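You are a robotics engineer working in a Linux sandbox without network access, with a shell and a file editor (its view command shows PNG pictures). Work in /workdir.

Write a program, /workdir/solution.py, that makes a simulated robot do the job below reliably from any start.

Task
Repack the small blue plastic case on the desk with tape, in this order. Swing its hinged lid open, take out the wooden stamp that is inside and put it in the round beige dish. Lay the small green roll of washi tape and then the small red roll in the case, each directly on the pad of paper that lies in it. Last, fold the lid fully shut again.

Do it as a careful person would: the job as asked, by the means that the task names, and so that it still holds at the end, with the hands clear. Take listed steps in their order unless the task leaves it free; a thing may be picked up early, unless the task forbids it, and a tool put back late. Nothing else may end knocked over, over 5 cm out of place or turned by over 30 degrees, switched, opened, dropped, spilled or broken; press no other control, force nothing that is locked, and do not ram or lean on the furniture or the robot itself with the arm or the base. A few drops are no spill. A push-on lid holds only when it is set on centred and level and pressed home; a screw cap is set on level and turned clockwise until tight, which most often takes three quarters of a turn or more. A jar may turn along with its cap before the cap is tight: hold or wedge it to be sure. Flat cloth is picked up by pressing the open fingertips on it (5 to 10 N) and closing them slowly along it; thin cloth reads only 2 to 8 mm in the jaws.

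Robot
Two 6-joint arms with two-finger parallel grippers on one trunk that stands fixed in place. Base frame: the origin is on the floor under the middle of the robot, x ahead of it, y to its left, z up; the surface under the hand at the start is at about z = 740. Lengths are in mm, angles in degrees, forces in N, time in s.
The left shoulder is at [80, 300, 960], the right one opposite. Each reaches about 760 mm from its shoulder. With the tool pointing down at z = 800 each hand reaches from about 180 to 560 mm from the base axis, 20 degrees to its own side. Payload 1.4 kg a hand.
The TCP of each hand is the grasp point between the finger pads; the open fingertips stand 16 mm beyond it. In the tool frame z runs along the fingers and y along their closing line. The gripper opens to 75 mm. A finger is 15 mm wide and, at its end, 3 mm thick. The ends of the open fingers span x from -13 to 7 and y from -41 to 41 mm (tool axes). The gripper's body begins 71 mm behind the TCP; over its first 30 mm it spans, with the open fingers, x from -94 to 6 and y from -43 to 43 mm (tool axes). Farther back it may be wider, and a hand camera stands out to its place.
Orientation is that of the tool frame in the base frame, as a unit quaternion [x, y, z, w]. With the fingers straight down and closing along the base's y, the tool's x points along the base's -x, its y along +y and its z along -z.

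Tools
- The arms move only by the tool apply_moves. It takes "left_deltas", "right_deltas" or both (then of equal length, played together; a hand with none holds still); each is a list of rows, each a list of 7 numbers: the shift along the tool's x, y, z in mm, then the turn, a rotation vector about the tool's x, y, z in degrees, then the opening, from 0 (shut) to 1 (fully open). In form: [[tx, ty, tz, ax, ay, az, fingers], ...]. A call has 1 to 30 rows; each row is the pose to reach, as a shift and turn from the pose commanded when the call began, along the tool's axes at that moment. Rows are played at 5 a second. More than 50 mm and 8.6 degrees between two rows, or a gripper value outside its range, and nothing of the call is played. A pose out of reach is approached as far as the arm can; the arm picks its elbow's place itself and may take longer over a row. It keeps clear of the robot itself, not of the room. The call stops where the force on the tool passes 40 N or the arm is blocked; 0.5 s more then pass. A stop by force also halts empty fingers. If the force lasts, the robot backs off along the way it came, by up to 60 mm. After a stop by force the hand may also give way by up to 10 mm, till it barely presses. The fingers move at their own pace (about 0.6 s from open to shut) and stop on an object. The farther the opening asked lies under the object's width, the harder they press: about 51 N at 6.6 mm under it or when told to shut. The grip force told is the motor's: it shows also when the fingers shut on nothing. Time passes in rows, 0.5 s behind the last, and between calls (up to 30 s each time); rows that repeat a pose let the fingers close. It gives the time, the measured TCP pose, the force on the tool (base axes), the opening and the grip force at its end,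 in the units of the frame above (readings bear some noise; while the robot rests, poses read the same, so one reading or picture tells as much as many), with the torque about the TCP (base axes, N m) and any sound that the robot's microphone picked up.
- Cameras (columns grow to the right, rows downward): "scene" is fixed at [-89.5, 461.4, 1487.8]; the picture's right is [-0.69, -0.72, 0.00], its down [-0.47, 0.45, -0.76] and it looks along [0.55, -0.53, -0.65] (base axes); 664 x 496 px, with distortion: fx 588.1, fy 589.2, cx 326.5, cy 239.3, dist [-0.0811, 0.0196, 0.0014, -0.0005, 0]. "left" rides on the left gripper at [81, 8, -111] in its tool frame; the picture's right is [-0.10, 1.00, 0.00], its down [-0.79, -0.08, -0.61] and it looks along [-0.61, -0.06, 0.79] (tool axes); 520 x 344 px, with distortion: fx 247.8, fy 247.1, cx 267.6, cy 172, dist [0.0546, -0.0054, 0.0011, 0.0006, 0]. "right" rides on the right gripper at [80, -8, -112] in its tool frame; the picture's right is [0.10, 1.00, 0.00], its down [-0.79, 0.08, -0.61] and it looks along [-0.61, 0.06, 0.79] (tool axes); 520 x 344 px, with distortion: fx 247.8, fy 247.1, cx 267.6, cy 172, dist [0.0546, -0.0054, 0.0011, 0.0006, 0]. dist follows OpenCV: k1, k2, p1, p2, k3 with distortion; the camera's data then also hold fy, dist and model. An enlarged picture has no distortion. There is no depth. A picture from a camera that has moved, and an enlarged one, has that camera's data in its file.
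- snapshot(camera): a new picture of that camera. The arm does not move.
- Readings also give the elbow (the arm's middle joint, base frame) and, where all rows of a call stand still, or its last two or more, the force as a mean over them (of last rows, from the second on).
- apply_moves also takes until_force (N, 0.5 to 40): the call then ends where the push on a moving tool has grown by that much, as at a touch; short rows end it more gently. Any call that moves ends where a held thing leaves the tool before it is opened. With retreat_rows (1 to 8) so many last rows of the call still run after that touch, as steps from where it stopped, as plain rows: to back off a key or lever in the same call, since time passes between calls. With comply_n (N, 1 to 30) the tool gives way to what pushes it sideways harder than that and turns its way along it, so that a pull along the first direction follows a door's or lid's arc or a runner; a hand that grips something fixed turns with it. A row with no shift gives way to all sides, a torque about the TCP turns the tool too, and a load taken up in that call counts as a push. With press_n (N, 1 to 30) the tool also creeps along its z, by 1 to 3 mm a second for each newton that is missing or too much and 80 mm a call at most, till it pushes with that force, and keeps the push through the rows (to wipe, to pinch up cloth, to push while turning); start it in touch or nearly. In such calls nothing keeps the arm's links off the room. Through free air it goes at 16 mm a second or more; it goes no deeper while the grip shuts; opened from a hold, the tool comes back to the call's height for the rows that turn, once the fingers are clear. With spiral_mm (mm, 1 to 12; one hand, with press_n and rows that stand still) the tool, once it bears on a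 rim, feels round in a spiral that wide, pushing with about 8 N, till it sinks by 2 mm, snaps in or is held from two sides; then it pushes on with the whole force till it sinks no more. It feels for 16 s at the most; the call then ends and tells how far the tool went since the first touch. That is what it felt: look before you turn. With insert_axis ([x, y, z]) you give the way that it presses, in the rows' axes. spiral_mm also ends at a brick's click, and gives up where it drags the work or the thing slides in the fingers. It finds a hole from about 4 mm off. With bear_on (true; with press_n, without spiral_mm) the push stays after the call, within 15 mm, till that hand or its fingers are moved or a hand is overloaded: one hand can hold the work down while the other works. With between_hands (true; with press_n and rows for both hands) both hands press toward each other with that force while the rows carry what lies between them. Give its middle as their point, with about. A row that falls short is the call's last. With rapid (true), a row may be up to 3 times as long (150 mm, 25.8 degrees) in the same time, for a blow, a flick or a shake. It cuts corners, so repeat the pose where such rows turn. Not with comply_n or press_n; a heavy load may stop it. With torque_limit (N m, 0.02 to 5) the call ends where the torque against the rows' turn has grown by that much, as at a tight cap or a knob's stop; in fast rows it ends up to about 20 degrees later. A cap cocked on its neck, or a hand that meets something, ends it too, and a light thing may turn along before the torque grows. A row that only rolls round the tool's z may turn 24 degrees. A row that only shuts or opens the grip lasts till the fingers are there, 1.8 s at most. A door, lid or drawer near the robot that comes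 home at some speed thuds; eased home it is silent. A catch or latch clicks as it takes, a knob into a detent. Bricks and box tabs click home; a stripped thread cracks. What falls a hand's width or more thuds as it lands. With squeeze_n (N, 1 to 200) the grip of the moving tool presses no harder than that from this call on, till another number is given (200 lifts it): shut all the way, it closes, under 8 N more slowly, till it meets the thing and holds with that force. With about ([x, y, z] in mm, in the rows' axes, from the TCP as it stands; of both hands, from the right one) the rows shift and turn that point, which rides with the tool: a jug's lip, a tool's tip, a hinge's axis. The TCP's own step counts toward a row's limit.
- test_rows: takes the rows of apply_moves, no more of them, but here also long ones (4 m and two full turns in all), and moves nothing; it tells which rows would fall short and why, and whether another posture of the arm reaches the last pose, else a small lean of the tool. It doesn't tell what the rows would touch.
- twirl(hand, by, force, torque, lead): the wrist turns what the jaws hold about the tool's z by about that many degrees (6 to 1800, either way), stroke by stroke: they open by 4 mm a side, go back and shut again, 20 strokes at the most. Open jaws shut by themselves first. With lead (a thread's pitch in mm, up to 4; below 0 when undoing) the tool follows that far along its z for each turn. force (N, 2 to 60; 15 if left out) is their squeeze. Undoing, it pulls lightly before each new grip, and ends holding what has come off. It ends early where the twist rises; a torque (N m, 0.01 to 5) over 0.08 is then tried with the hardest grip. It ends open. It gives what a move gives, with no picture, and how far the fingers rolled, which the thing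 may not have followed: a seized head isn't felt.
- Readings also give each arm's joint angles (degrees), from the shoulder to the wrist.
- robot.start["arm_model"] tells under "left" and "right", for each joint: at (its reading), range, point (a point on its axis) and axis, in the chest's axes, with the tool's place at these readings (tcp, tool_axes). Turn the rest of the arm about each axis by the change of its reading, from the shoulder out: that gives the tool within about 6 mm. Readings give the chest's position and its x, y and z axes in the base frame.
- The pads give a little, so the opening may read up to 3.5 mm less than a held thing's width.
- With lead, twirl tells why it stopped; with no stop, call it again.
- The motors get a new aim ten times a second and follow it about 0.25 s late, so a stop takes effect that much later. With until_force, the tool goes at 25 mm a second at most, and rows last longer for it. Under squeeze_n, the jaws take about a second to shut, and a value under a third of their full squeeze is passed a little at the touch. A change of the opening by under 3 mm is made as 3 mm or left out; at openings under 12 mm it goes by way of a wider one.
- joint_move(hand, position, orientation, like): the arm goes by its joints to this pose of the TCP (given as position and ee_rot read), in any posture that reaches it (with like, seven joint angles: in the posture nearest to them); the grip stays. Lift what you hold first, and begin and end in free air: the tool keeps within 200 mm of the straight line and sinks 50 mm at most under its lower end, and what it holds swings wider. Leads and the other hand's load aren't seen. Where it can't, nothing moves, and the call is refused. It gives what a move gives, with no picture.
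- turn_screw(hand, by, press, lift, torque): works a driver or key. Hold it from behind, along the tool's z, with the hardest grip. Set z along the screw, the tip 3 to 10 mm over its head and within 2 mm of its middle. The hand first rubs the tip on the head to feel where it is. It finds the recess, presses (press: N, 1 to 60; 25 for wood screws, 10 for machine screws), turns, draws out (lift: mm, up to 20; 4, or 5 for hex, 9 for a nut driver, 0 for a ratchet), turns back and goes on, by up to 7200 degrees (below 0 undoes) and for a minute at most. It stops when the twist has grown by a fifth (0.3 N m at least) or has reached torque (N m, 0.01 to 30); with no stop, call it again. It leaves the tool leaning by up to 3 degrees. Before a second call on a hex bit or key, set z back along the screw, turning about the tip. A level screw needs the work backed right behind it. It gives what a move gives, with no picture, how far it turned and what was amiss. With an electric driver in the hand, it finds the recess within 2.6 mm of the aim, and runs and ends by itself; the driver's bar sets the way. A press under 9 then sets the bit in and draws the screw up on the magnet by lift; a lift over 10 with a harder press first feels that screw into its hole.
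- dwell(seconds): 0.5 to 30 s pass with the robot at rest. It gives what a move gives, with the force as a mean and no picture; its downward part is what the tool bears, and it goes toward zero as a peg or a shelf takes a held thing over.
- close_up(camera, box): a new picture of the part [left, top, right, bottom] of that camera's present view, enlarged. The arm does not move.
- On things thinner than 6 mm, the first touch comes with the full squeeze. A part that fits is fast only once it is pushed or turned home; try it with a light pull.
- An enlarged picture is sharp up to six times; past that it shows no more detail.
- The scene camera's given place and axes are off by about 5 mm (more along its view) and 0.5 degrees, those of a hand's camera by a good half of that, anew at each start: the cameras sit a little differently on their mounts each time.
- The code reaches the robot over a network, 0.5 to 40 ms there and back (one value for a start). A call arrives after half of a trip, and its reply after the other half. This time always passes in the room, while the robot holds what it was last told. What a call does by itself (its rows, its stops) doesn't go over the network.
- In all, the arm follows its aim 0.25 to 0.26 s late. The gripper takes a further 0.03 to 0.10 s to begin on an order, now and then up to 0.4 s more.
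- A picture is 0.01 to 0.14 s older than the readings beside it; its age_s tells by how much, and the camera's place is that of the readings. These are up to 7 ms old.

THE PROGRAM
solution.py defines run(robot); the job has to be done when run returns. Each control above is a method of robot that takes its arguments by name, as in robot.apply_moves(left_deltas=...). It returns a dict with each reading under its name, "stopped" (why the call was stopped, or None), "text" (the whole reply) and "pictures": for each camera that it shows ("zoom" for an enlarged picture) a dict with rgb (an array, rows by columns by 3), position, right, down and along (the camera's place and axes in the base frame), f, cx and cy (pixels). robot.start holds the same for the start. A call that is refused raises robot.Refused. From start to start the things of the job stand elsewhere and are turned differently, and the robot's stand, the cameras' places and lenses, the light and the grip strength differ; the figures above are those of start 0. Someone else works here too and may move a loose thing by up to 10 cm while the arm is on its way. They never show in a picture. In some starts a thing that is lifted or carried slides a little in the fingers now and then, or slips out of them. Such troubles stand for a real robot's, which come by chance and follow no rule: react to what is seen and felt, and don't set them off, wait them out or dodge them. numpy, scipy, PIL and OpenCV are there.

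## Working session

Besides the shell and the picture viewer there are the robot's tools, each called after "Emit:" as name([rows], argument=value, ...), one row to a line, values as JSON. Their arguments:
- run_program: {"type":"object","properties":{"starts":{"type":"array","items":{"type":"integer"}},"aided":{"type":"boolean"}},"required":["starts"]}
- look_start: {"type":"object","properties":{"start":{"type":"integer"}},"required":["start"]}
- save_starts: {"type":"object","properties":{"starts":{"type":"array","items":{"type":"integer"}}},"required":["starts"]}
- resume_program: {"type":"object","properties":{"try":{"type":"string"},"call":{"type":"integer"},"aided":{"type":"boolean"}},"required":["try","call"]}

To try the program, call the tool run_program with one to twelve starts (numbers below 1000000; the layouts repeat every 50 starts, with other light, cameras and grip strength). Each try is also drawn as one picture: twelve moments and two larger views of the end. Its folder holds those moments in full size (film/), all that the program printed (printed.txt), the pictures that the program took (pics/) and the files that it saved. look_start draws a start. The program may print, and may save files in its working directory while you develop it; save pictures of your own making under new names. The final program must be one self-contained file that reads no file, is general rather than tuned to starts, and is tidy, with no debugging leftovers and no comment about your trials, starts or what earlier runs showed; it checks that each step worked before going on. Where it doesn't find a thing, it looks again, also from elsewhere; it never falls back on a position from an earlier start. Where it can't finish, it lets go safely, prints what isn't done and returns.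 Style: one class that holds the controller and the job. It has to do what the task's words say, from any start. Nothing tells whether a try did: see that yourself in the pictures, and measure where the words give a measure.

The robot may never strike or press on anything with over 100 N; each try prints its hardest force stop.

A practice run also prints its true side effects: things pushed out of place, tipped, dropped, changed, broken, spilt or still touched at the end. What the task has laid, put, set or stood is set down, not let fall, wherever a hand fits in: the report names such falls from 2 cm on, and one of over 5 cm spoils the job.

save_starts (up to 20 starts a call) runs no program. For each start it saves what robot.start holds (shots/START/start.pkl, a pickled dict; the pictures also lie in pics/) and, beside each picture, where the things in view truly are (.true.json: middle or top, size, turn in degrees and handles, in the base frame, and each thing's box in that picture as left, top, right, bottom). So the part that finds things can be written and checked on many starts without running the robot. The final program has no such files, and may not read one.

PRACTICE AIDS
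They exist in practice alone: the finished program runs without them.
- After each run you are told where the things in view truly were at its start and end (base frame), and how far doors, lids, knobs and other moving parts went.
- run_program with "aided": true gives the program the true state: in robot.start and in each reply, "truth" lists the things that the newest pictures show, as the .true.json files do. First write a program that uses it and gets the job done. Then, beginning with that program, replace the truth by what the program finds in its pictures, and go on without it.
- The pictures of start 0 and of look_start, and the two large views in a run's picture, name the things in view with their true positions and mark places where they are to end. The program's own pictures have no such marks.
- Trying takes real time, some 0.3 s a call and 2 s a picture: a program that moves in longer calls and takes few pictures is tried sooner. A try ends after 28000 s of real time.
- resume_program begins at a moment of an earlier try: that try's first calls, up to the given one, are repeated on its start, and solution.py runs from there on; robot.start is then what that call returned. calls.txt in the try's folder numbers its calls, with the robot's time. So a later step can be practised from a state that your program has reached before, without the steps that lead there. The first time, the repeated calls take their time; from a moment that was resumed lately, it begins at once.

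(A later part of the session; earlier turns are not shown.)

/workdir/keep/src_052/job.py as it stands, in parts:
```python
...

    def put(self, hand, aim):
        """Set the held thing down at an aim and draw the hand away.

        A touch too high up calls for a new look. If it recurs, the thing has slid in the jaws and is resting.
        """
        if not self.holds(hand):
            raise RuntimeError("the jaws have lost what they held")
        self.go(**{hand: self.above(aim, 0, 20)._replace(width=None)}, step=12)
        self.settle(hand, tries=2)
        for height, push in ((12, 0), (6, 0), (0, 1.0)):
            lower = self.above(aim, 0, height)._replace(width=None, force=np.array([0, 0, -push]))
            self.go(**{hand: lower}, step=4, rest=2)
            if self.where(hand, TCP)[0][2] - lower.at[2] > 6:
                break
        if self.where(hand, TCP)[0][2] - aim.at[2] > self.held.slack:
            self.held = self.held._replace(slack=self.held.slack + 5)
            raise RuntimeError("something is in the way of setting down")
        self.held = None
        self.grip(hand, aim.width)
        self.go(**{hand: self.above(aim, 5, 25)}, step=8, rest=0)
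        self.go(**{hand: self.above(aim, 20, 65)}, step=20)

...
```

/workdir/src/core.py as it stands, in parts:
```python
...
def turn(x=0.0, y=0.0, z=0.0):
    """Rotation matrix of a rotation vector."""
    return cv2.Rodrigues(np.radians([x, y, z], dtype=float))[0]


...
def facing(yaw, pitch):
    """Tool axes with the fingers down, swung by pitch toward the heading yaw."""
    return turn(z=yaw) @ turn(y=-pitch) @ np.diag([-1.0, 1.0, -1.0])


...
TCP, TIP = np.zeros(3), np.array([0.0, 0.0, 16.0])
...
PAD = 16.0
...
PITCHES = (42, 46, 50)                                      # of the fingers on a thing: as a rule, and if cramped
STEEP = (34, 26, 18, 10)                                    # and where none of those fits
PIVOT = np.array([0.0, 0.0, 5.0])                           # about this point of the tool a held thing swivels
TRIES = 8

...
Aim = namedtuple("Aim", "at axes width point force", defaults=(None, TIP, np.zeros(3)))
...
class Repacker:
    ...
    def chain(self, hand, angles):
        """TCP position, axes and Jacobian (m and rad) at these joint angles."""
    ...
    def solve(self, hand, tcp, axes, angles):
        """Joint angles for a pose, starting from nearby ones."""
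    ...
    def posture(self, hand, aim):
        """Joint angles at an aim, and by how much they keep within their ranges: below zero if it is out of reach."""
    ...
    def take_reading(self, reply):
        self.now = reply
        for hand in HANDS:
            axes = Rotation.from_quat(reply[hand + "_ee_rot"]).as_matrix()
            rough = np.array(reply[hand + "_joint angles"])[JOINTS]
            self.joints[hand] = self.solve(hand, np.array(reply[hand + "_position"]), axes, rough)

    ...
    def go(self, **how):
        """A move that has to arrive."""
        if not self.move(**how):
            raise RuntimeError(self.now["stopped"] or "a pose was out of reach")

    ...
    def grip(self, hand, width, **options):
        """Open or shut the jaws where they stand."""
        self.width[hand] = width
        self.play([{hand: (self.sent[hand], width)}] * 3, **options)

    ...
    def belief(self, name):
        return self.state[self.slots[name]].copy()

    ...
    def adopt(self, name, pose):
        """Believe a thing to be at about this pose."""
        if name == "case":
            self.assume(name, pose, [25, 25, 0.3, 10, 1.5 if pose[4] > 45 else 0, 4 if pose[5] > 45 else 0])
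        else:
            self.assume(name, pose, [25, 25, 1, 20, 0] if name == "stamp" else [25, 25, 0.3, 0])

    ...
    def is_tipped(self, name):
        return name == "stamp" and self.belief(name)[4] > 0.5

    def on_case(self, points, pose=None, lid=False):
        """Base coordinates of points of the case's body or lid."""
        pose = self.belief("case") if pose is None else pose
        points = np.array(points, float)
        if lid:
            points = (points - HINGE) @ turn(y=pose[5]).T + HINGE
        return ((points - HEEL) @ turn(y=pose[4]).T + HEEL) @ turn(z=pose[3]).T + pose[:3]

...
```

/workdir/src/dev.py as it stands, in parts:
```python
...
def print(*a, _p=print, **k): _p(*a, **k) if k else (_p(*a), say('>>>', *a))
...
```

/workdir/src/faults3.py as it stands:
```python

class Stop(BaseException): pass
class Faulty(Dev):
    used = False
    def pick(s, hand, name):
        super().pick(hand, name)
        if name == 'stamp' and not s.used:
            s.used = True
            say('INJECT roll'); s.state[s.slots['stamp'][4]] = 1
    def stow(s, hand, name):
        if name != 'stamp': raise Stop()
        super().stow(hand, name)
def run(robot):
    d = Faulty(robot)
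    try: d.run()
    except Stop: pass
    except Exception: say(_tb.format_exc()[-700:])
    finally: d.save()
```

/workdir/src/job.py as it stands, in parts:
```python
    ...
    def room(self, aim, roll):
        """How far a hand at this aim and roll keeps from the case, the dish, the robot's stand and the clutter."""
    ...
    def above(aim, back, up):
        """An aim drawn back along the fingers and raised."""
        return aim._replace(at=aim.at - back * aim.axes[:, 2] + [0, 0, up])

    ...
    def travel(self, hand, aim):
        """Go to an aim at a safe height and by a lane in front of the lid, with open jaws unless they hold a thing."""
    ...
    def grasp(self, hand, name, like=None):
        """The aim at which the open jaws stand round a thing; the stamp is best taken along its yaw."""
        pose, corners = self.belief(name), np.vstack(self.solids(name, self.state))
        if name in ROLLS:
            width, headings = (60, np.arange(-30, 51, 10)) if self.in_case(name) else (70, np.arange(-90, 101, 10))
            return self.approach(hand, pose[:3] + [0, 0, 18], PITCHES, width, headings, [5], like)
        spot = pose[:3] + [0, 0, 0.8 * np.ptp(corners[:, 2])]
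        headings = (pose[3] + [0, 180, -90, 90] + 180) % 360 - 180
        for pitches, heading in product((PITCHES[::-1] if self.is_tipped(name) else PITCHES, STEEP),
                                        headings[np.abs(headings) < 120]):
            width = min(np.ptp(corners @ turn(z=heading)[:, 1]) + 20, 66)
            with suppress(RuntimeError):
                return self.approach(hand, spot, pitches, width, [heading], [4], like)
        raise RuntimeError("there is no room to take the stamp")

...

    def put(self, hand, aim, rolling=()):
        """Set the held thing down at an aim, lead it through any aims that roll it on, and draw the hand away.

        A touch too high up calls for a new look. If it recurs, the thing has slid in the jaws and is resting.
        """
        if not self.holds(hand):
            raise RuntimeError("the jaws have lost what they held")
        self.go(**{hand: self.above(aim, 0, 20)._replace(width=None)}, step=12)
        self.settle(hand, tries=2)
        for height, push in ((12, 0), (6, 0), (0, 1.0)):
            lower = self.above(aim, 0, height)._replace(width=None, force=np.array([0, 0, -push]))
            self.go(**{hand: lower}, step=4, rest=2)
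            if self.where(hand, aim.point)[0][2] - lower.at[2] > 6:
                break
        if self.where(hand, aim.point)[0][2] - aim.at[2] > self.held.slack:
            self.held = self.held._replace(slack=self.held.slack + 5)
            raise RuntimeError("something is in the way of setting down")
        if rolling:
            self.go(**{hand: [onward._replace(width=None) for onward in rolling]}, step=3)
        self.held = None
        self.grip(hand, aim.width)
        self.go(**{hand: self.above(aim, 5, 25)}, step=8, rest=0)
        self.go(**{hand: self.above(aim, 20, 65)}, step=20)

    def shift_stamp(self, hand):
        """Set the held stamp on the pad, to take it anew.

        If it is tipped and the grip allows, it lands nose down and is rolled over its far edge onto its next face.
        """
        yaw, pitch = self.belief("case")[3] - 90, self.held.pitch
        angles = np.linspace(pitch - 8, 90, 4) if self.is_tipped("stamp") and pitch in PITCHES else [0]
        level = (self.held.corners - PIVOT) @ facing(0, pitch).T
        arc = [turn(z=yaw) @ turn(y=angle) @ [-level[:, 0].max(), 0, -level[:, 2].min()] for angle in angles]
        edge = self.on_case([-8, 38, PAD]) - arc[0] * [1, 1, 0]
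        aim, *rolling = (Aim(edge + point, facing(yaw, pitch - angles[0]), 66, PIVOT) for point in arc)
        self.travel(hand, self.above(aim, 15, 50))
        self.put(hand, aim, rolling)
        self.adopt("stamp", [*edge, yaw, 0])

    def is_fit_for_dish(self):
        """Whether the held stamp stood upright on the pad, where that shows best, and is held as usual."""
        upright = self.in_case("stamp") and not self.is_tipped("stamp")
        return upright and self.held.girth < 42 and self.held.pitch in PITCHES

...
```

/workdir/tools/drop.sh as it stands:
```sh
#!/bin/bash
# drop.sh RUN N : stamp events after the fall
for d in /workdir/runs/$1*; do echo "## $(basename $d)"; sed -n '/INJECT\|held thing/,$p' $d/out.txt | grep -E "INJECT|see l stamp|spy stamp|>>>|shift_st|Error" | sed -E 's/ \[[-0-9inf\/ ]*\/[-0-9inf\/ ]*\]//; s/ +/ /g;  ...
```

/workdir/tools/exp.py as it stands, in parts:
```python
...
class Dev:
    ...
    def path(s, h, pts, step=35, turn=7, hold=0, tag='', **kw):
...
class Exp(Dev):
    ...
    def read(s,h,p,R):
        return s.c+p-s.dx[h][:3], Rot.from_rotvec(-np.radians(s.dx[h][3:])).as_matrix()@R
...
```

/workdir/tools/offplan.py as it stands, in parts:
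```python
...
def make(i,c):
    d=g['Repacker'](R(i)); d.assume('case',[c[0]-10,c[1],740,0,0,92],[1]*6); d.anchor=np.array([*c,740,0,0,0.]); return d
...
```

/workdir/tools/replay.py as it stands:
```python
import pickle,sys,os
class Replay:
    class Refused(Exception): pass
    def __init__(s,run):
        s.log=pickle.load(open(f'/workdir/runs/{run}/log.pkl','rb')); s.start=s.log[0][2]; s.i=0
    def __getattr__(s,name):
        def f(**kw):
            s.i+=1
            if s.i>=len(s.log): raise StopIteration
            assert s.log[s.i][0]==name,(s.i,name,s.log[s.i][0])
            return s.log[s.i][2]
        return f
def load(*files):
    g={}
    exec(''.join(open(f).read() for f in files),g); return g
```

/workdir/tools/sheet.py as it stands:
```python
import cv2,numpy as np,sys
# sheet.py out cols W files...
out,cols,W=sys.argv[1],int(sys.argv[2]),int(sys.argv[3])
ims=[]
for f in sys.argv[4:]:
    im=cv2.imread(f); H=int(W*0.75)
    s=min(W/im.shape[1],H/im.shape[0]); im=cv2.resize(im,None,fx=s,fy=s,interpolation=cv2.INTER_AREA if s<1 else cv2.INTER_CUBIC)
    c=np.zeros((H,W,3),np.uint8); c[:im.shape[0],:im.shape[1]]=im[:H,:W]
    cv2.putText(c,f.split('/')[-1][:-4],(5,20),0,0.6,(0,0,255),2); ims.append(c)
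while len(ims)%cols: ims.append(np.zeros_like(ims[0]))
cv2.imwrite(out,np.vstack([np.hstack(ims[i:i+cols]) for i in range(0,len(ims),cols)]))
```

View /workdir/runs/058_start82/film.png

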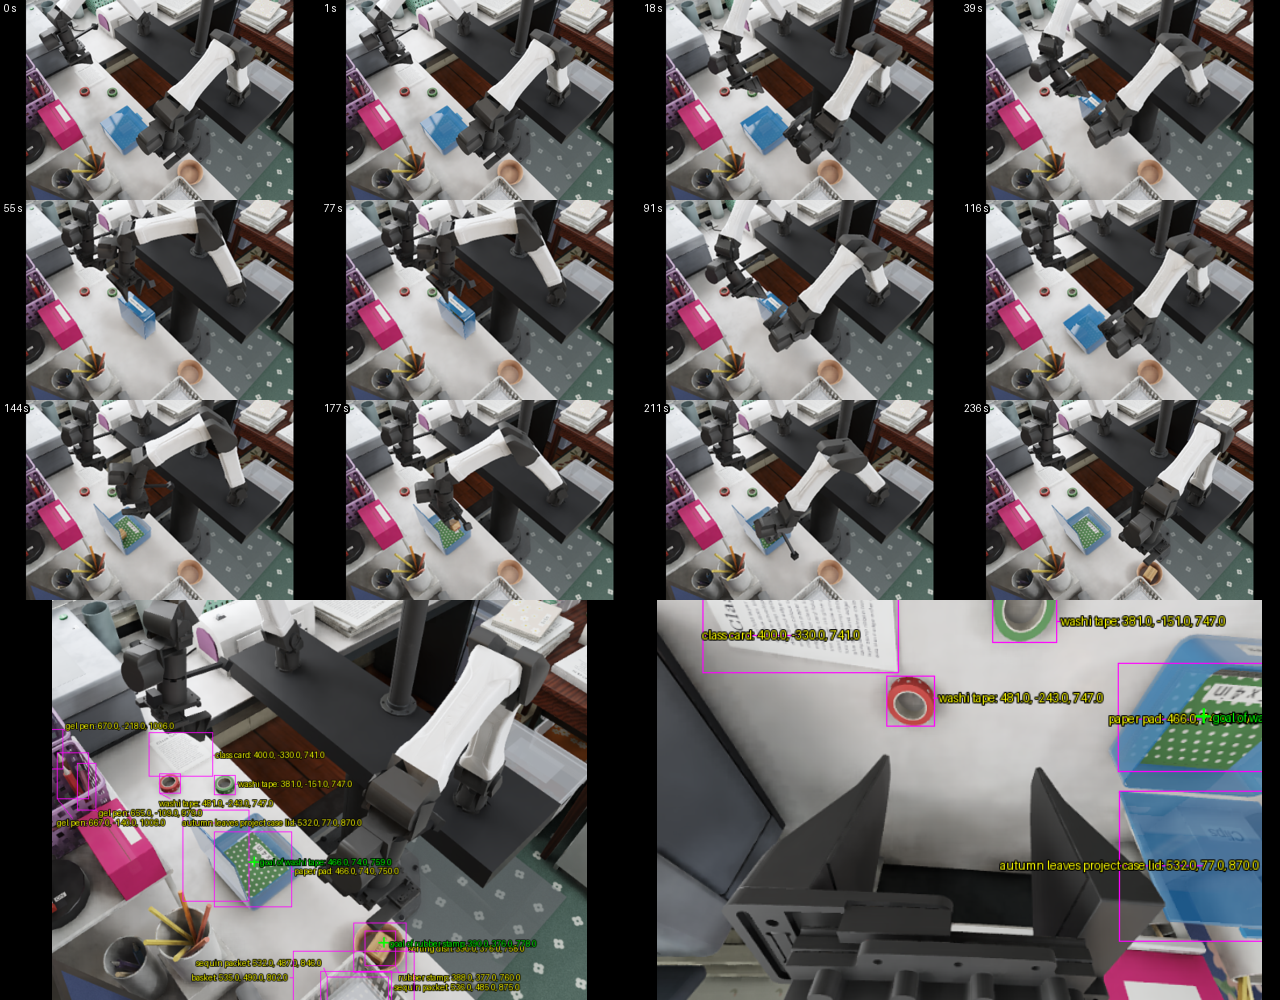

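```bash
cd /workdir; python - <<'E'
import sys,pickle; sys.path.insert(0,'/workdir/tools')
from replay import *
import numpy as np
np.set_printoptions(precision=1,suppress=True,linewidth=200)
g=load('/workdir/src/core.py','/workdir/src/job.py')
for run,n0,n1 in (('058_start82',101,108),('058_start83',97,102)):
    r=Replay(run); d=g['Repacker'](r)
    ev=[e for e in pickle.load(open(f'/workdir/runs/{run}/events.pkl','rb')) if e[3]<n0][-1]
    sent=ev[4][1]['left'].copy()
    for i in range(n0+1,n1+1):
        name,kw,rep=r.log[i]
        if name!='apply_moves': continue
        o,ax,_=d.chain('left',sent); row=np.array(kw['left_deltas'][-1])
        for row in map(np.array,kw['left_deltas']): sent=d.solve('left',o+ax@row[:3],ax@g['turn'](*row[3:6]),sent)
        d.take_reading(rep); j=d.joints['left']; J=d.chain('left',j)[2]
        tau=np.radians(sent-j)*g['STIFFNESS']
        print(i,'sent',sent,'sent-meas',sent-j,'wrench',np.linalg.solve(J.T,-tau).round(2))
E
```

```text
102 sent [ 13.7  31.8 100.3  34.5  49.8 -67.3] sent-meas [-0.3  0.6 -0.9  0.9 -0.6 -0.4] wrench [-10.6  -0.6  -1.1  -0.3  -2.5   1.7]
103 sent [ 15.3  36.2 103.7  26.   50.5 -65.2] sent-meas [ 0.3  0.9 -0.4  0.2  0.2  0.3] wrench [-6.7  2.   2.  -0.4 -1.5  0.8]
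104 sent [ 16.4  38.4 104.1  22.5  51.1 -63.8] sent-meas [ 0.1  0.6 -0.3  0.1  0.4  0.1] wrench [-4.9  1.2  1.6 -0.3 -1.1  0.6]
105 sent [ 16.3  38.4 103.   23.2  51.2 -64.4] sent-meas [ 0.1  0.5 -0.7  0.3  0.4 -0. ] wrench [-7.9  1.4  0.8 -0.5 -1.7  1.1]
106 sent [ 16.3  37.  102.9  23.2  51.2 -63.8] sent-meas [ 0.  -0.6 -0.6  0.6  0.2 -0. ] wrench [-2.4  0.1 -2.9 -0.4 -0.7  0.4]
107 sent [ 16.3  40.  104.2  20.4  51.2 -63.8] sent-meas [0.1 1.3 0.4 0.8 0.3 0.1] wrench [-2.6  0.8  4.2  0.1 -0.6  0.3]
108 sent [ 16.3  40.  104.2  20.4  51.2 -63.8] sent-meas [0.1 1.3 0.3 0.9 0.3 0. ] wrench [-2.9  0.8  4.1  0.  -0.7  0.4]
98 sent [ 12.2  40.5  85.6  46.8  48.2 -78.8] sent-meas [-0.3  1.1 -1.   0.7 -0.7 -0.4] wrench [-15.2  -0.5  -0.5  -0.3  -3.5   2.3]
99 sent [ 13.7  44.1  89.3  38.7  48.6 -76.7] sent-meas [ 0.2  0.7  0.1 -0.2 -0.   0.3] wrench [-1.8  1.2  2.1 -0.  -0.4  0.1]
100 sent [ 14.7  45.9  90.   35.3  49.1 -75.4] sent-meas [ 0.3  0.9  0.2 -0.2  0.3  0.3] wrench [-2.2  1.6  2.8 -0.1 -0.5  0.2]
101 sent [ 14.7  47.3  90.6  33.4  49.1 -75.4] sent-meas [0.3 1.1 0.4 0.1 0.3 0.3] wrench [-1.3  1.3  3.4 -0.  -0.3  0.1]
102 sent [ 14.7  47.3  90.6  33.4  49.1 -75.4] sent-meas [ 0.3  1.1  0.2  0.7 -0.  -0.1] wrench [-3.9  1.1  3.1 -0.1 -0.9  0.7]
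```

```bash
cd /workdir; python - <<'E'
import cv2
a=cv2.imread('runs/058_start82/film/10_211s.png'); b=cv2.imread('runs/058_start82/film/09_177s.png'); print(a.shape)
f=lambda m: cv2.resize(m[200:440,170:450],None,fx=2.6,fy=2.6,interpolation=cv2.INTER_CUBIC)
import numpy as np
cv2.imwrite('view/s.jpg',np.hstack([f(b),f(a)]))
E
```

```text
(400, 640, 3)
```

View /workdir/view/s.jpg

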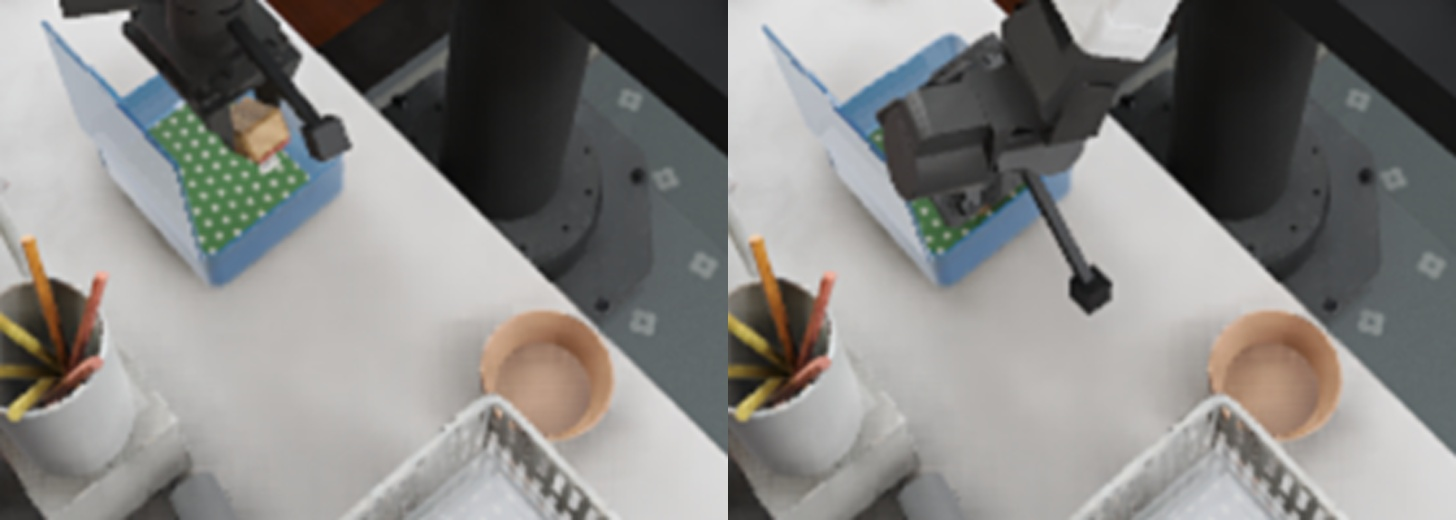

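```bash
cd /workdir; python - <<'E'
def rep(a,b):
    global s
    assert s.count(a)==1,(s.count(a),a)
    s=s.replace(a,b)
s=open('src/job.py').read()
rep('''    def put(self, hand, aim, rolling=()):
        """Set the held thing down at an aim, lead it through any aims that roll it on, and draw the hand away.
''','''    def put(self, hand, aim):
        """Set the held thing down at an aim and draw the hand away.
''')
rep('''        if rolling:
            self.go(**{hand: [onward._replace(width=None) for onward in rolling]}, step=3)
''','')
a=s.index('    def shift_stamp'); b=s.index('    def is_fit_for_dish')
s=s[:a]+'''    def shift_stamp(self, hand):
        """Set the held stamp on the pad, to take it anew.

        If it is tipped and the grip allows, it is set on its far edge, so far over that it settles on its next face.
        """
        yaw, pitch = self.belief("case")[3] - 90, self.held.pitch
        axes = facing(yaw, OVER if self.is_tipped("stamp") and pitch in PITCHES else pitch)
        spot = self.on_case([-4, 34, PAD])
        aim = Aim(spot - [0, 0, (self.held.corners @ axes[2]).min()], axes, self.held.girth + 14, TCP)
        self.travel(hand, self.above(aim, 15, 50))
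        self.put(hand, aim)
        self.adopt("stamp", [*spot, yaw, 0])

'''+s[b:]
open('src/job.py','w').write(s)
s=open('src/core.py').read()
rep('''PIVOT = np.array([0.0, 0.0, 5.0])                           # about this point of the tool a held thing swivels
''','''OVER = -20                                                  # and to turn a thing over its edge
''')
open('src/core.py','w').write(s)
E
cat src/core.py src/job.py src/dev.py src/faults3.py > solution.py; python -c "import solution"
```

```text
(no output)
```

Emit:
run_program(starts=[82,83], aided=true)

```text
start 82: the program ran to its end; ended at 234 s after 119 calls; force stops 0; side effects: none; picture: runs/059_start82/film.png
truly, at the start (base frame, mm): autumn leaves project case lid middle [459.0, 70.0, 798.0], turned to -0.0 degrees (shut 0.0, open 170.0); rubber stamp middle [460.0, 70.0, 771.0], turned -180.0 degrees; sorting dish middle [386.0, 374.0, 758.0], turned -3.0 degrees; washi tape middle [381.0, -151.0, 747.0], turned -48.0 degrees; paper pad middle [460.0, 70.0, 750.0], turned -90.0 degrees; washi tape middle [481.0, -243.0, 747.0], turned 5.0 degrees; class card middle [400.0, -330.0, 741.0], turned -180.0 degrees; sequin packet middle [536.0, 485.0, 875.0], turned 179.0 degrees; sequin packet middle [532.0, 487.0, 846.0], turned 180.0 degrees; sequin packet middle [536.0, 486.0, 817.0], turned 178.0 degrees; basket middle [535.0, 490.0, 802.0], turned -90.0 degrees; sequin packet middle [531.0, 493.0, 788.0], turned -179.0 degrees; stapler arm middle [635.0, 339.0, 781.0], turned to -0.0 degrees (shut 0.0, open 9.0); sequin packet middle [532.0, 489.0, 759.0], turned -178.0 degrees; coloured pencil middle [648.0, 214.0, 910.0], turned -176.0 degrees;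 project case middle [460.0, 70.0, 768.0], turned -90.0 degrees
truly, at the end (base frame, mm): autumn leaves project case lid middle [573.0, 80.0, 854.0], turned to 127.7 degrees (shut 0.0, open 170.0); rubber stamp middle [384.0, 376.0, 760.0], turned -170.0 degrees; sorting dish middle [389.0, 375.0, 758.0], turned -4.0 degrees; washi tape middle [381.0, -151.0, 747.0], turned -48.0 degrees; paper pad middle [466.0, 76.0, 750.0], turned -89.0 degrees; washi tape middle [481.0, -243.0, 747.0], turned 5.0 degrees; sequin packet middle [536.0, 485.0, 875.0], turned 179.0 degrees; sequin packet middle [532.0, 487.0, 846.0], turned 180.0 degrees; class card middle [400.0, -330.0, 741.0], turned -180.0 degrees; sequin packet middle [536.0, 486.0, 817.0], turned 178.0 degrees; basket middle [535.0, 490.0, 802.0], turned -90.0 degrees; sequin packet middle [531.0, 493.0, 788.0], turned -179.0 degrees; gel pen middle [655.0, -109.0, 979.0], turned -32.0 degrees; sequin packet middle [532.0, 489.0, 759.0], turned -178.0 degrees; gel pen middle [666.0, -140.0, 1006.0], turned -177.0 degrees; gel pen middle [670.0, -218.0, 1006.0], turned 180.0 degrees
truly, parts that move: autumn leaves project case lid turns from 0 (shut) to 170 (open) degrees: -0 at the start, -0 to 128 on the way, 127.7 at the end; stapler arm turns from 0 (shut) to 9 (open) degrees: -0 at the start, -0 to -0 on the way, -0 at the end

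start 83: the program ran to its end; ended at 222 s after 115 calls; force stops 0; side effects: none; picture: runs/059_start83/film.png
truly, at the start (base frame, mm): autumn leaves project case lid middle [509.0, 70.0, 798.0], turned to -0.0 degrees (shut 0.0, open 170.0); rubber stamp middle [510.0, 70.0, 771.0], turned -180.0 degrees; sorting dish middle [455.0, 302.0, 758.0], turned -19.0 degrees; washi tape middle [473.0, -218.0, 747.0], turned -145.0 degrees; paper pad middle [510.0, 70.0, 750.0], turned -90.0 degrees; washi tape middle [612.0, -305.0, 747.0], turned -162.0 degrees; class card middle [450.0, -330.0, 741.0], turned -180.0 degrees; sequin packet middle [586.0, 485.0, 875.0], turned 179.0 degrees; sequin packet middle [582.0, 487.0, 846.0], turned 180.0 degrees; sequin packet middle [586.0, 486.0, 817.0], turned 178.0 degrees; basket middle [585.0, 490.0, 802.0], turned -90.0 degrees; sequin packet middle [581.0, 493.0, 788.0], turned -179.0 degrees; project case middle [510.0, 70.0, 768.0], turned -90.0 degrees; sequin packet middle [582.0, 489.0, 759.0], turned -178.0 degrees; stapler arm middle [685.0, 339.0, 781.0], turned to -0.0 degrees (shut 0.0, open 9.0); coloured pencil middle [698.0, 214.0, 910.0], turned -176.0 degrees
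truly, at the end (base frame, mm): autumn leaves project case lid middle [550.0, 74.0, 870.0], turned to 89.1 degrees (shut 0.0, open 170.0); rubber stamp middle [459.0, 305.0, 760.0], turned -180.0 degrees; sorting dish middle [456.0, 302.0, 758.0], turned -19.0 degrees; washi tape middle [473.0, -218.0, 747.0], turned -145.0 degrees; paper pad middle [489.0, 75.0, 750.0], turned -91.0 degrees; washi tape middle [612.0, -305.0, 747.0], turned -162.0 degrees; sequin packet middle [586.0, 485.0, 875.0], turned 179.0 degrees; sequin packet middle [582.0, 487.0, 846.0], turned 180.0 degrees; class card middle [450.0, -330.0, 741.0], turned -180.0 degrees; sequin packet middle [586.0, 486.0, 817.0], turned 178.0 degrees; basket middle [585.0, 490.0, 802.0], turned -90.0 degrees; sequin packet middle [581.0, 493.0, 788.0], turned -179.0 degrees; sequin packet middle [582.0, 489.0, 759.0], turned -178.0 degrees; gel pen middle [705.0, -109.0, 979.0], turned -31.0 degrees; stapler arm middle [685.0, 339.0, 781.0], turned to -0.0 degrees (shut 0.0, open 9.0); gel pen middle [717.0, -140.0, 1006.0], turned -177.0 degrees
truly, parts that move: autumn leaves project case lid turns from 0 (shut) to 170 (open) degrees: -0 at the start, -0 to 105.4 on the way, 89.1 at the end; stapler arm turns from 0 (shut) to 9 (open) degrees: -0 at the start, -0 to -0 on the way, -0 at the end
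Trying to put the stamp in the dish: stopped in row 7 (left hand): the held thing left the tool; the commanded pose is now the measured one
```

```bash
cd /workdir; tools/drop.sh 059 30
```

```text
## 059_start82
INJECT roll
== shift_stamp left
#99 ok 0.89>0.85 [448 105 756 -115 0] d [-1 -17 2] yaw 90 tilt 37
## 059_start83
INJECT roll
== shift_stamp left
>>> : stopped in row 7 (left hand): the held thing left the tool; the commanded pose is now the measured one
#95 ok 0.95>0.94 [510 79 756 5 0] d [6 -1 -0] yaw -174 tilt 0
```

```bash
cd /workdir; sed -n '/INJECT/,$p' runs/059_start82/out.txt | cut -c1-200 | head -18; ls runs/059_start82/film; python tools/sheet.py /workdir/view/s.jpg 3 520 runs/059_start82/film/09* runs/059_start82/film/10* runs/059_start82/v099_left_stamp.jpg
```

```text
INJECT roll
== shift_stamp left
  #89 179.2 l tcp [445.9  83.3 851.3] err [ 2.2 -5.8 -3.4] defl 5 F [-6.8, 5.4, -0.6] w 35.5 15.0
== put left
  #90 180.8 l tcp [443.1  92.7 809.6] err [-0.6 -1.5 -1. ] defl 7 F [-0.9, -1.0, 1.1] w 35.5 15.1
  #91 182.1 l tcp [442.7  92.9 802.9] err [-1.  -1.4  0.3] defl 8 F [0.3, -0.1, 1.1] w 35.5 14.7
  #92 183.5 l tcp [443.3  92.3 796.6] err [-0.3 -1.9 -0. ] defl 8 F [-0.2, 0.2, 2.1] w 35.5 15.2
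  #93 185.2 l tcp [442.8  93.8 792. ] err [-0.8 -0.4  1.4] defl 11 F [-1.7, 0.7, 3.3] w 35.5 14.9
  #94 186.6 l tcp [444.1  93.  790.8] err [ 0.5 -1.2  0.1] defl 10 F [-0.4, -0.3, 2.1] w 49.6 0.1
  #95 188.1 l tcp [443.   93.7 817.1] err [-0.7  1.2 -3.2] defl 10 F [0.3, -0.9, -1.7] w 49.6 0.1
  #96 189.5 l tcp [461.7  72.6 863.2] err [ 18.  -14.8 -11.2] defl 2 F [-10.5, 8.3, -1.9] w 49.6 0.1
== pick left stamp
== sight left stamp
  #97 194.3 l tcp [388.9  85.9 891.3] err [-0.3 -0.5  0.7] defl 2 F [3.5, -1.9, -0.5] w 74.6 0.0
#98 see l case ok 0.97>0.97 [166/166 166/166 166/166 166/166 166/166 166/166 175/176 175/176 175/176 96/98 116/121 175/176 175/176] [447.8  60.2 740.    0.4  -0.   90.9] dpiv [ -7.2 -16.3   0. ] dtab 
#99 see l stamp ok 0.89>0.85 [14/14 8/8 17/18 18/19 19/19 19/19] [ 448.7  105.3  756.1 -115.7    0. ] d [ -1.3 -17.7   2.1] yaw 90.0 tilt 37
  #100 202.2 l tcp [456.9 122.7 845.4] err [-0.8 -1.2  1.8] defl 5 F [-6.0, -0.8, -0.8] w 74.6 0.0
  #101 204.0 l tcp [450.7 117.2 806. ] err [-3.3  1.1 -1. ] defl 5 F [0.9, 0.7, 0.5] w 55.7 0.0
00_0s.png
01_1s.png
02_14s.png
03_30s.png
04_49s.png
05_69s.png
06_87s.png
07_112s.png
08_137s.png
09_165s.png
10_202s.png
11_234s.png
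```

View /workdir/view/s.jpg

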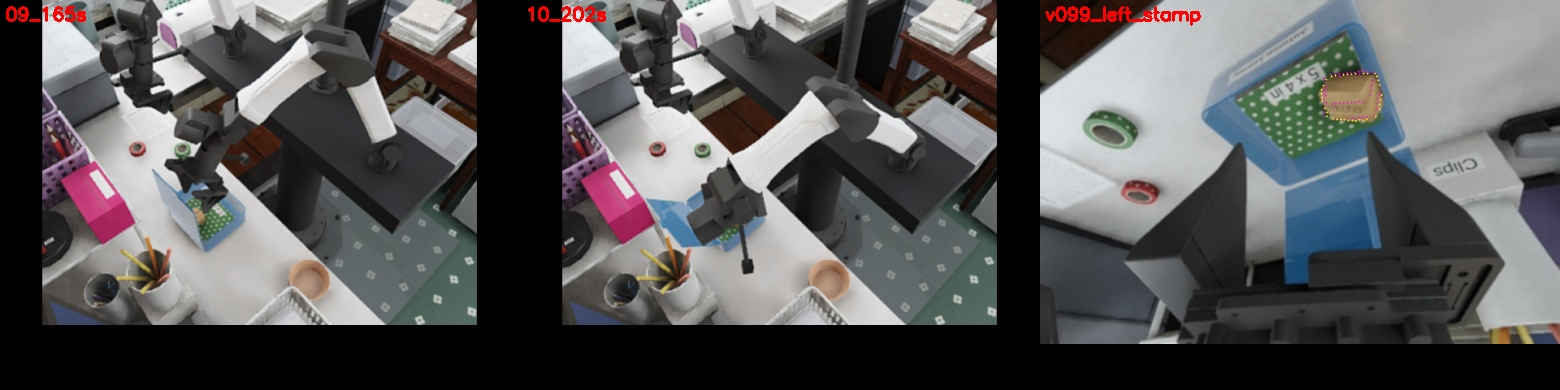

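```bash
cd /workdir; python - <<'E'
import sys; sys.path.insert(0,'/workdir/tools')
from offplan import *
for over in (-20,-14):
  for h in (-100,-90,-80,-70,-60):
    out=[]
    for c in ((410,-30),(410,70),(460,20),(510,-30),(510,70)):
        d=make(0,c); a=g['Aim'](d.on_case([-4,30,46]),g['facing'](h,over),64,g['TCP'])
        out.append(' '.join(f"{d.posture('left',x)[1]:3.0f}" for x in (a,d.above(a,15,50),d.above(a,20,65)))+f" r{d.room(a,d.posture('left',a)[0][5]):3.0f}")
    print(over,h,' | '.join(out))
print(d.posture('left',d.above(a,20,65))[0])
d=make(0,(460,70)); a=g['Aim'](d.on_case([-4,30,46]),g['facing'](-90,-20),64,g['TCP']); print(d.posture('left',d.above(a,20,65)))
E
```

```text
-20 -100   3 -99 -99 r  1 |  28  17  13 r  1 |   8  -8 -99 r  1 | -99 -99 -99 r  1 |   8 -99 -99 r  1
-20 -90 -99 -99 -99 r  9 |  22  11   7 r  9 | -99 -99 -99 r  9 | -99 -99 -99 r  9 | -99 -99 -99 r  9
-20 -80 -99 -99 -99 r -5 |  17   5   1 r -5 | -99 -99 -99 r -5 | -99 -99 -99 r -5 | -99 -99 -99 r -5
-20 -70 -99 -99 -99 r-13 |  12   0  -4 r-13 | -99 -99 -99 r-13 | -99 -99 -99 r-13 | -99 -99 -99 r-13
-20 -60 -99 -99 -99 r-13 |   8  -4  -9 r-13 | -99 -99 -99 r-13 | -99 -99 -99 r-13 | -99 -99 -99 r-13
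-14 -100  13  -0  -7 r  6 |  33  21  17 r  6 |  16   3  -3 r  6 | -99 -99 -99 r  6 |  15   1  -6 r  6
-14 -90   6 -99 -99 r 12 |  28  17  13 r 12 |   8 -13 -99 r 12 | -99 -99 -99 r 12 |   4 -99 -99 r 12
-14 -80  -5 -99 -99 r -4 |  24  13   9 r -4 |  -8 -99 -99 r -4 | -99 -99 -99 r -4 | -99 -99 -99 r -4
-14 -70 -99 -99 -99 r-14 |  21   9   5 r-14 | -99 -99 -99 r-14 | -99 -99 -99 r-14 | -99 -99 -99 r-14
-14 -60 -99 -99 -99 r-14 |  18   6   2 r-14 | -99 -99 -99 r-14 | -99 -99 -99 r-14 | -99 -99 -99 r-14
[ 30.  67.  33.  92.  97. -29.]
(array([ 38.,  63.,  39.,  90., 106., -50.]), np.float64(-3.6395343596416723))
```

```bash
cd /workdir; python - <<'E'
import sys; sys.path.insert(0,'/workdir/tools')
from offplan import *
for over in (-10,-6,0):
  for h,x in ((-100,-12),(-95,-8),(-90,-8)):
    out=[]
    for c in ((410,-30),(410,70),(460,-30),(460,70),(495,-30),(495,70)):
        d=make(0,c); a=g['Aim'](d.on_case([x,36,46]),g['facing'](h,over),58,g['TCP'])
        out.append(' '.join(f"{d.posture('left',x)[1]:3.0f}" for x in (a,d.above(a,5,25),d.above(a,20,65))))
    print(over,h,' | '.join(out),f" r{d.room(a,d.posture('left',a)[0][5]):3.0f}")
print('desk, heading 0')
for over in (-20,):
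  for h in (-30,0,30):
    out=[]
    for c in ((410,-30),(410,70),(460,-30),(460,70),(495,-30),(495,70)):
        d=make(0,c); a=g['Aim'](d.on_case([-70,150,30]),g['facing'](h,over),58,g['TCP'])
        out.append(' '.join(f"{d.posture('left',x)[1]:3.0f}" for x in (a,d.above(a,5,25),d.above(a,20,65))))
    print(over,h,' | '.join(out),f" r{d.room(a,d.posture('left',a)[0][5]):3.0f}")
L=pickle.load(open('/workdir/tools/layouts.pkl','rb')); print(sorted((round(l[2][0][1]),round(l[2][0][0])) for l in L))
E
```

```text
-10 -100  21  16   5 |  37  32  21 |   9   3 -99 |  31  26  15 | -99 -99 -99 |  25  20   9  r  3
-10 -95  18  13   1 |  35  30  19 |  -5 -99 -99 |  28  23  13 | -99 -99 -99 |  21  16   5  r 10
-10 -90  16  11  -2 |  33  28  18 | -99 -99 -99 |  26  21  11 | -99 -99 -99 |  19  14   2  r 14
-6 -100  26  21  10 |  40  34  24 |  15  10 -12 |  33  28  18 | -99 -99 -99 |  27  22  12  r  6
-6 -95  23  18   7 |  38  33  22 |  11   5 -99 |  31  26  16 | -99 -99 -99 |  25  20   9  r 11
-6 -90  22  17   6 |  37  32  21 |   7  -3 -99 |  30  25  14 | -99 -99 -99 |  23  18   7  r 15
0 -100  32  27  16 |  43  38  27 |  23  18   5 |  37  32  21 |   5 -10 -99 |  31  26  15  r  8
0 -95  31  26  15 |  42  37  26 |  21  15   2 |  35  30  20 | -99 -99 -99 |  29  24  14  r 14
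0 -90  30  25  14 |  42  37  26 |  20  14  -0 |  35  30  20 | -99 -99 -99 |  28  23  13  r 17
desk, heading 0
-20 -30  22  18   7 |  31  25  15 |  12   8  -3 |  22  17   7 |   2  -4 -99 |  15  10  -0  r-14
-20 0  27  22  12 |  31  26  15 |  17  12   2 |  22  17   7 |   7   2 -10 |  14   9  -1  r  9
-20 30  38  33  22 |  38  32  21 |  29  24  14 |  29  24  14 |  22  17   7 |  22  18   8  r  5
[(162, -43), (163, 9), (166, 31), (167, -61), (167, -33), (170, -89), (174, -15), (178, -35), (180, -83), (180, -32), (180, -17), (181, -66), (181, -21), (189, 8), (189, 15), (192, 16), (193, 8), (204, 25), (209, -32), (209, 50), (210, -63), (213, -36), (217, -56), (219, -31), (221, -84), (222, -15), (224, -30), (234, -92), (331, -88), (339, -94)]
```

```bash
cd /workdir; python - <<'E'
import sys; sys.path.insert(0,'/workdir/tools')
from offplan import *
for over in (8,12,16,20):
  for h,x in ((-90,-8),):
    out=[]
    for c in ((410,-30),(410,70),(460,-30),(460,70),(495,-30),(495,70)):
        d=make(0,c); a=g['Aim'](d.on_case([x,36,46]),g['facing'](h,over),58,g['TCP'])
        out.append(' '.join(f"{d.posture('left',x)[1]:3.0f}" for x in (a._replace(at=a.at-[0,25,0]),d.above(a,5,25),d.above(a,20,65))))
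    print(over,h,' | '.join(out),f" r{d.room(a,d.posture('left',a)[0][5]):3.0f}")
E
grep -h "see l case" runs/04*/out.txt runs/05*/out.txt | grep -E " 9[0-9]\.[0-9]\]" | sed -E 's/.*\] \[ *([-0-9.]+) +([-0-9.]+) .*/\1 \2/' | awk '{print int($1/10)*10, int(($2+100)/25)*25-100}' | sort | uniq -c | tail -20
```

```text
8 -90  36  35  25 |  47  43  32 |  26  26  15 |  39  36  26 |  -6  13 -99 |  33  30  20  r 17
12 -90  42  39  29 |  50  46  35 |  32  31  21 |  43  39  29 |  14  22  10 |  36  33  23  r 17
16 -90  47  44  34 |  53  48  38 |  38  36  26 |  46  42  31 |  23  28  17 |  40  36  26  r 16
20 -90  51  48  38 |  57  51  40 |  43  40  30 |  49  44  34 |  30  33  23 |  43  39  28  r 16
      5 440 25
     26 440 50
      7 450 -50
      1 450 -75
     21 450 0
     20 450 25
     40 450 50
     11 450 75
      1 460 -25
      1 460 -50
      2 460 -75
      9 460 50
      5 470 -50
      8 470 0
      5 470 25
      3 470 75
      1 480 -50
      6 480 75
      2 490 0
      1 490 25
```

```bash
cd /workdir; python - <<'E'
def rep(a,b):
    global s
    assert s.count(a)==1,(s.count(a),a)
    s=s.replace(a,b)
s=open('src/job.py').read()
rep('''    def put(self, hand, aim):
        """Set the held thing down at an aim and draw the hand away.
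''','''    def put(self, hand, aim, rolling=()):
        """Set the held thing down at an aim, lead it loosely through any aims that roll it on, and draw the hand away.
''')
rep('''        self.held = None
        self.grip(hand, aim.width)
''','''        if rolling:
            self.grip(hand, 0, squeeze_n=LOOSE)
            self.go(**{hand: [onward._replace(width=None, force=np.array([0, 0, -2.5])) for onward in rolling]}, step=3)
        self.held = None
        self.grip(hand, aim.width)
''')
a=s.index('    def shift_stamp'); b=s.index('    def is_fit_for_dish')
s=s[:a]+'''    def shift_stamp(self, hand):
        """Set the held stamp on the pad, to take it anew.

        If it is tipped and the grip allows, it lands nose down and is rolled over its far edge onto its next face.
        """
        yaw, pitch = self.belief("case")[3] - 90, self.held.pitch
        angles = np.linspace(pitch - 12, 90, 4) if self.is_tipped("stamp") and pitch in PITCHES else [0]
        level = (self.held.corners - PIVOT) @ facing(0, pitch).T
        arc = [turn(z=yaw) @ turn(y=angle) @ [-level[:, 0].max(), 0, -level[:, 2].min()] for angle in angles]
        edge = self.on_case([-8, 34, PAD]) - arc[0] * [1, 1, 0]
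        aim, *rolling = (Aim(edge + point, facing(yaw, pitch - angles[0]), 66, PIVOT) for point in arc)
        self.travel(hand, self.above(aim, 15, 50))
        self.put(hand, aim, rolling)
        self.adopt("stamp", [*edge, yaw, 0])

'''+s[b:]
rep("headings[np.abs(headings) < 120]","headings[np.abs(headings) < 105]")
open('src/job.py','w').write(s)
s=open('src/core.py').read()
rep('''OVER = -20                                                  # and to turn a thing over its edge
''','''PIVOT, LOOSE = np.array([0.0, 0.0, 5.0]), 3.0               # about this point of the tool a thing held so swivels
''')
open('src/core.py','w').write(s)
E
cat src/core.py src/job.py src/dev.py src/faults3.py > solution.py; python -c "import solution"
```

```text
(no output)
```

Emit:
run_program(starts=[82,54], aided=true)

```text
start 82: the program ran to its end; ended at 239 s after 122 calls; force stops 0; side effects: none; picture: runs/060_start82/film.png
truly, at the start (base frame, mm): autumn leaves project case lid middle [459.0, 70.0, 798.0], turned to -0.0 degrees (shut 0.0, open 170.0); rubber stamp middle [460.0, 70.0, 771.0], turned -180.0 degrees; sorting dish middle [386.0, 374.0, 758.0], turned -3.0 degrees; washi tape middle [381.0, -151.0, 747.0], turned -48.0 degrees; paper pad middle [460.0, 70.0, 750.0], turned -90.0 degrees; washi tape middle [481.0, -243.0, 747.0], turned 5.0 degrees; class card middle [400.0, -330.0, 741.0], turned -180.0 degrees; sequin packet middle [536.0, 485.0, 875.0], turned 179.0 degrees; sequin packet middle [532.0, 487.0, 846.0], turned 180.0 degrees; sequin packet middle [536.0, 486.0, 817.0], turned 178.0 degrees; basket middle [535.0, 490.0, 802.0], turned -90.0 degrees; sequin packet middle [531.0, 493.0, 788.0], turned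 -179.0 degrees; stapler arm middle [635.0, 339.0, 781.0], turned to -0.0 degrees (shut 0.0, open 9.0); sequin packet middle [532.0, 489.0, 759.0], turned -178.0 degrees; coloured pencil middle [648.0, 214.0, 910.0], turned -176.0 degrees; project case middle [460.0, 70.0, 768.0], turned -90.0 degrees
truly, at the end (base frame, mm): autumn leaves project case lid middle [532.0, 79.0, 870.0], turned to 93.9 degrees (shut 0.0, open 170.0); rubber stamp middle [387.0, 375.0, 760.0], turned -168.0 degrees; sorting dish middle [391.0, 375.0, 758.0], turned -3.0 degrees; washi tape middle [381.0, -151.0, 747.0], turned -48.0 degrees; paper pad middle [465.0, 73.0, 750.0], turned -88.0 degrees; washi tape middle [481.0, -243.0, 747.0], turned 5.0 degrees; sequin packet middle [536.0, 485.0, 875.0], turned 179.0 degrees; sequin packet middle [532.0, 487.0, 846.0], turned 180.0 degrees; class card middle [400.0, -330.0, 741.0], turned -180.0 degrees; sequin packet middle [536.0, 486.0, 817.0], turned 178.0 degrees; basket middle [535.0, 490.0, 802.0], turned -90.0 degrees; sequin packet middle [531.0, 493.0, 788.0], turned -179.0 degrees; gel pen middle [655.0, -109.0, 979.0], turned -31.0 degrees; sequin packet middle [532.0, 489.0, 759.0], turned -178.0 degrees; gel pen middle [670.0, -218.0, 1006.0], turned 180.0 degrees; gel pen middle [667.0, -140.0, 1006.0], turned -177.0 degrees
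truly, parts that move: autumn leaves project case lid turns from 0 (shut) to 170 (open) degrees: -0 at the start, -0 to 104.9 on the way, 93.9 at the end; stapler arm turns from 0 (shut) to 9 (open) degrees: -0 at the start, -0 to -0 on the way, -0 at the end

start 54: the program ran to its end; ended at 231 s after 116 calls; force stops 0; side effects: none; picture: runs/060_start54/film.png
truly, at the start (base frame, mm): autumn leaves project case lid middle [509.0, -30.0, 798.0], turned to -0.0 degrees (shut 0.0, open 170.0); rubber stamp middle [510.0, -30.0, 771.0], turned -180.0 degrees; sorting dish middle [519.0, 133.0, 758.0], turned -82.0 degrees; washi tape middle [473.0, -273.0, 747.0], turned 95.0 degrees; paper pad middle [510.0, -30.0, 750.0], turned -90.0 degrees; washi tape middle [569.0, -393.0, 747.0], turned -101.0 degrees; class card middle [450.0, -430.0, 741.0], turned -180.0 degrees; sequin packet middle [586.0, 385.0, 875.0], turned 179.0 degrees; sequin packet middle [582.0, 387.0, 846.0], turned 180.0 degrees; sequin packet middle [586.0, 386.0, 817.0], turned 178.0 degrees; sequin packet middle [581.0, 393.0, 788.0], turned -179.0 degrees; basket middle [585.0, 390.0, 802.0], turned -90.0 degrees; sequin packet middle [582.0, 389.0, 759.0], turned -178.0 degrees; stapler arm middle [685.0, 239.0, 781.0], turned to -0.0 degrees (shut 0.0, open 9.0); project case middle [510.0, -30.0, 768.0], turned -90.0 degrees; stapler middle [685.0, 240.0, 756.0], turned -100.0 degrees
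truly, at the end (base frame, mm): autumn leaves project case lid middle [563.0, -31.0, 870.0], turned to 94.5 degrees (shut 0.0, open 170.0); rubber stamp middle [523.0, 132.0, 760.0], turned 161.0 degrees; sorting dish middle [520.0, 133.0, 758.0], turned -82.0 degrees; washi tape middle [473.0, -273.0, 747.0], turned 95.0 degrees; paper pad middle [493.0, -43.0, 750.0], turned -87.0 degrees; washi tape middle [569.0, -393.0, 747.0], turned -101.0 degrees; sequin packet middle [586.0, 385.0, 875.0], turned 179.0 degrees; class card middle [450.0, -430.0, 741.0], turned -180.0 degrees; sequin packet middle [582.0, 387.0, 846.0], turned 180.0 degrees; basket middle [585.0, 390.0, 802.0], turned -90.0 degrees; gel pen middle [705.0, -209.0, 979.0], turned -31.0 degrees; gel pen middle [720.0, -318.0, 1006.0], turned 180.0 degrees; gel pen middle [717.0, -240.0, 1006.0], turned -177.0 degrees; coloured pencil middle [698.0, 114.0, 910.0], turned -176.0 degrees; stapler arm middle [685.0, 239.0, 781.0], turned to -0.0 degrees (shut 0.0, open 9.0); gel pen middle [720.0, -350.0, 1006.0], turned 180.0 degrees
truly, parts that move: autumn leaves project case lid turns from 0 (shut) to 170 (open) degrees: -0 at the start, -0 to 105.5 on the way, 94.5 at the end; stapler arm turns from 0 (shut) to 9 (open) degrees: -0 at the start, -0 to -0 on the way, -0 at the end
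```

```bash
cd /workdir; tools/drop.sh 060 30
```

```text
## 060_start54
INJECT roll
== shift_stamp left
#97 ok 0.95>0.95 [472 -7 756 -88 0] d [-5 -7 0] yaw 93 tilt 0
## 060_start82
INJECT roll
== shift_stamp left
#102 ok 0.95>0.94 [439 96 756 -89 0] d [-8 -17 0] yaw 94 tilt 0
```

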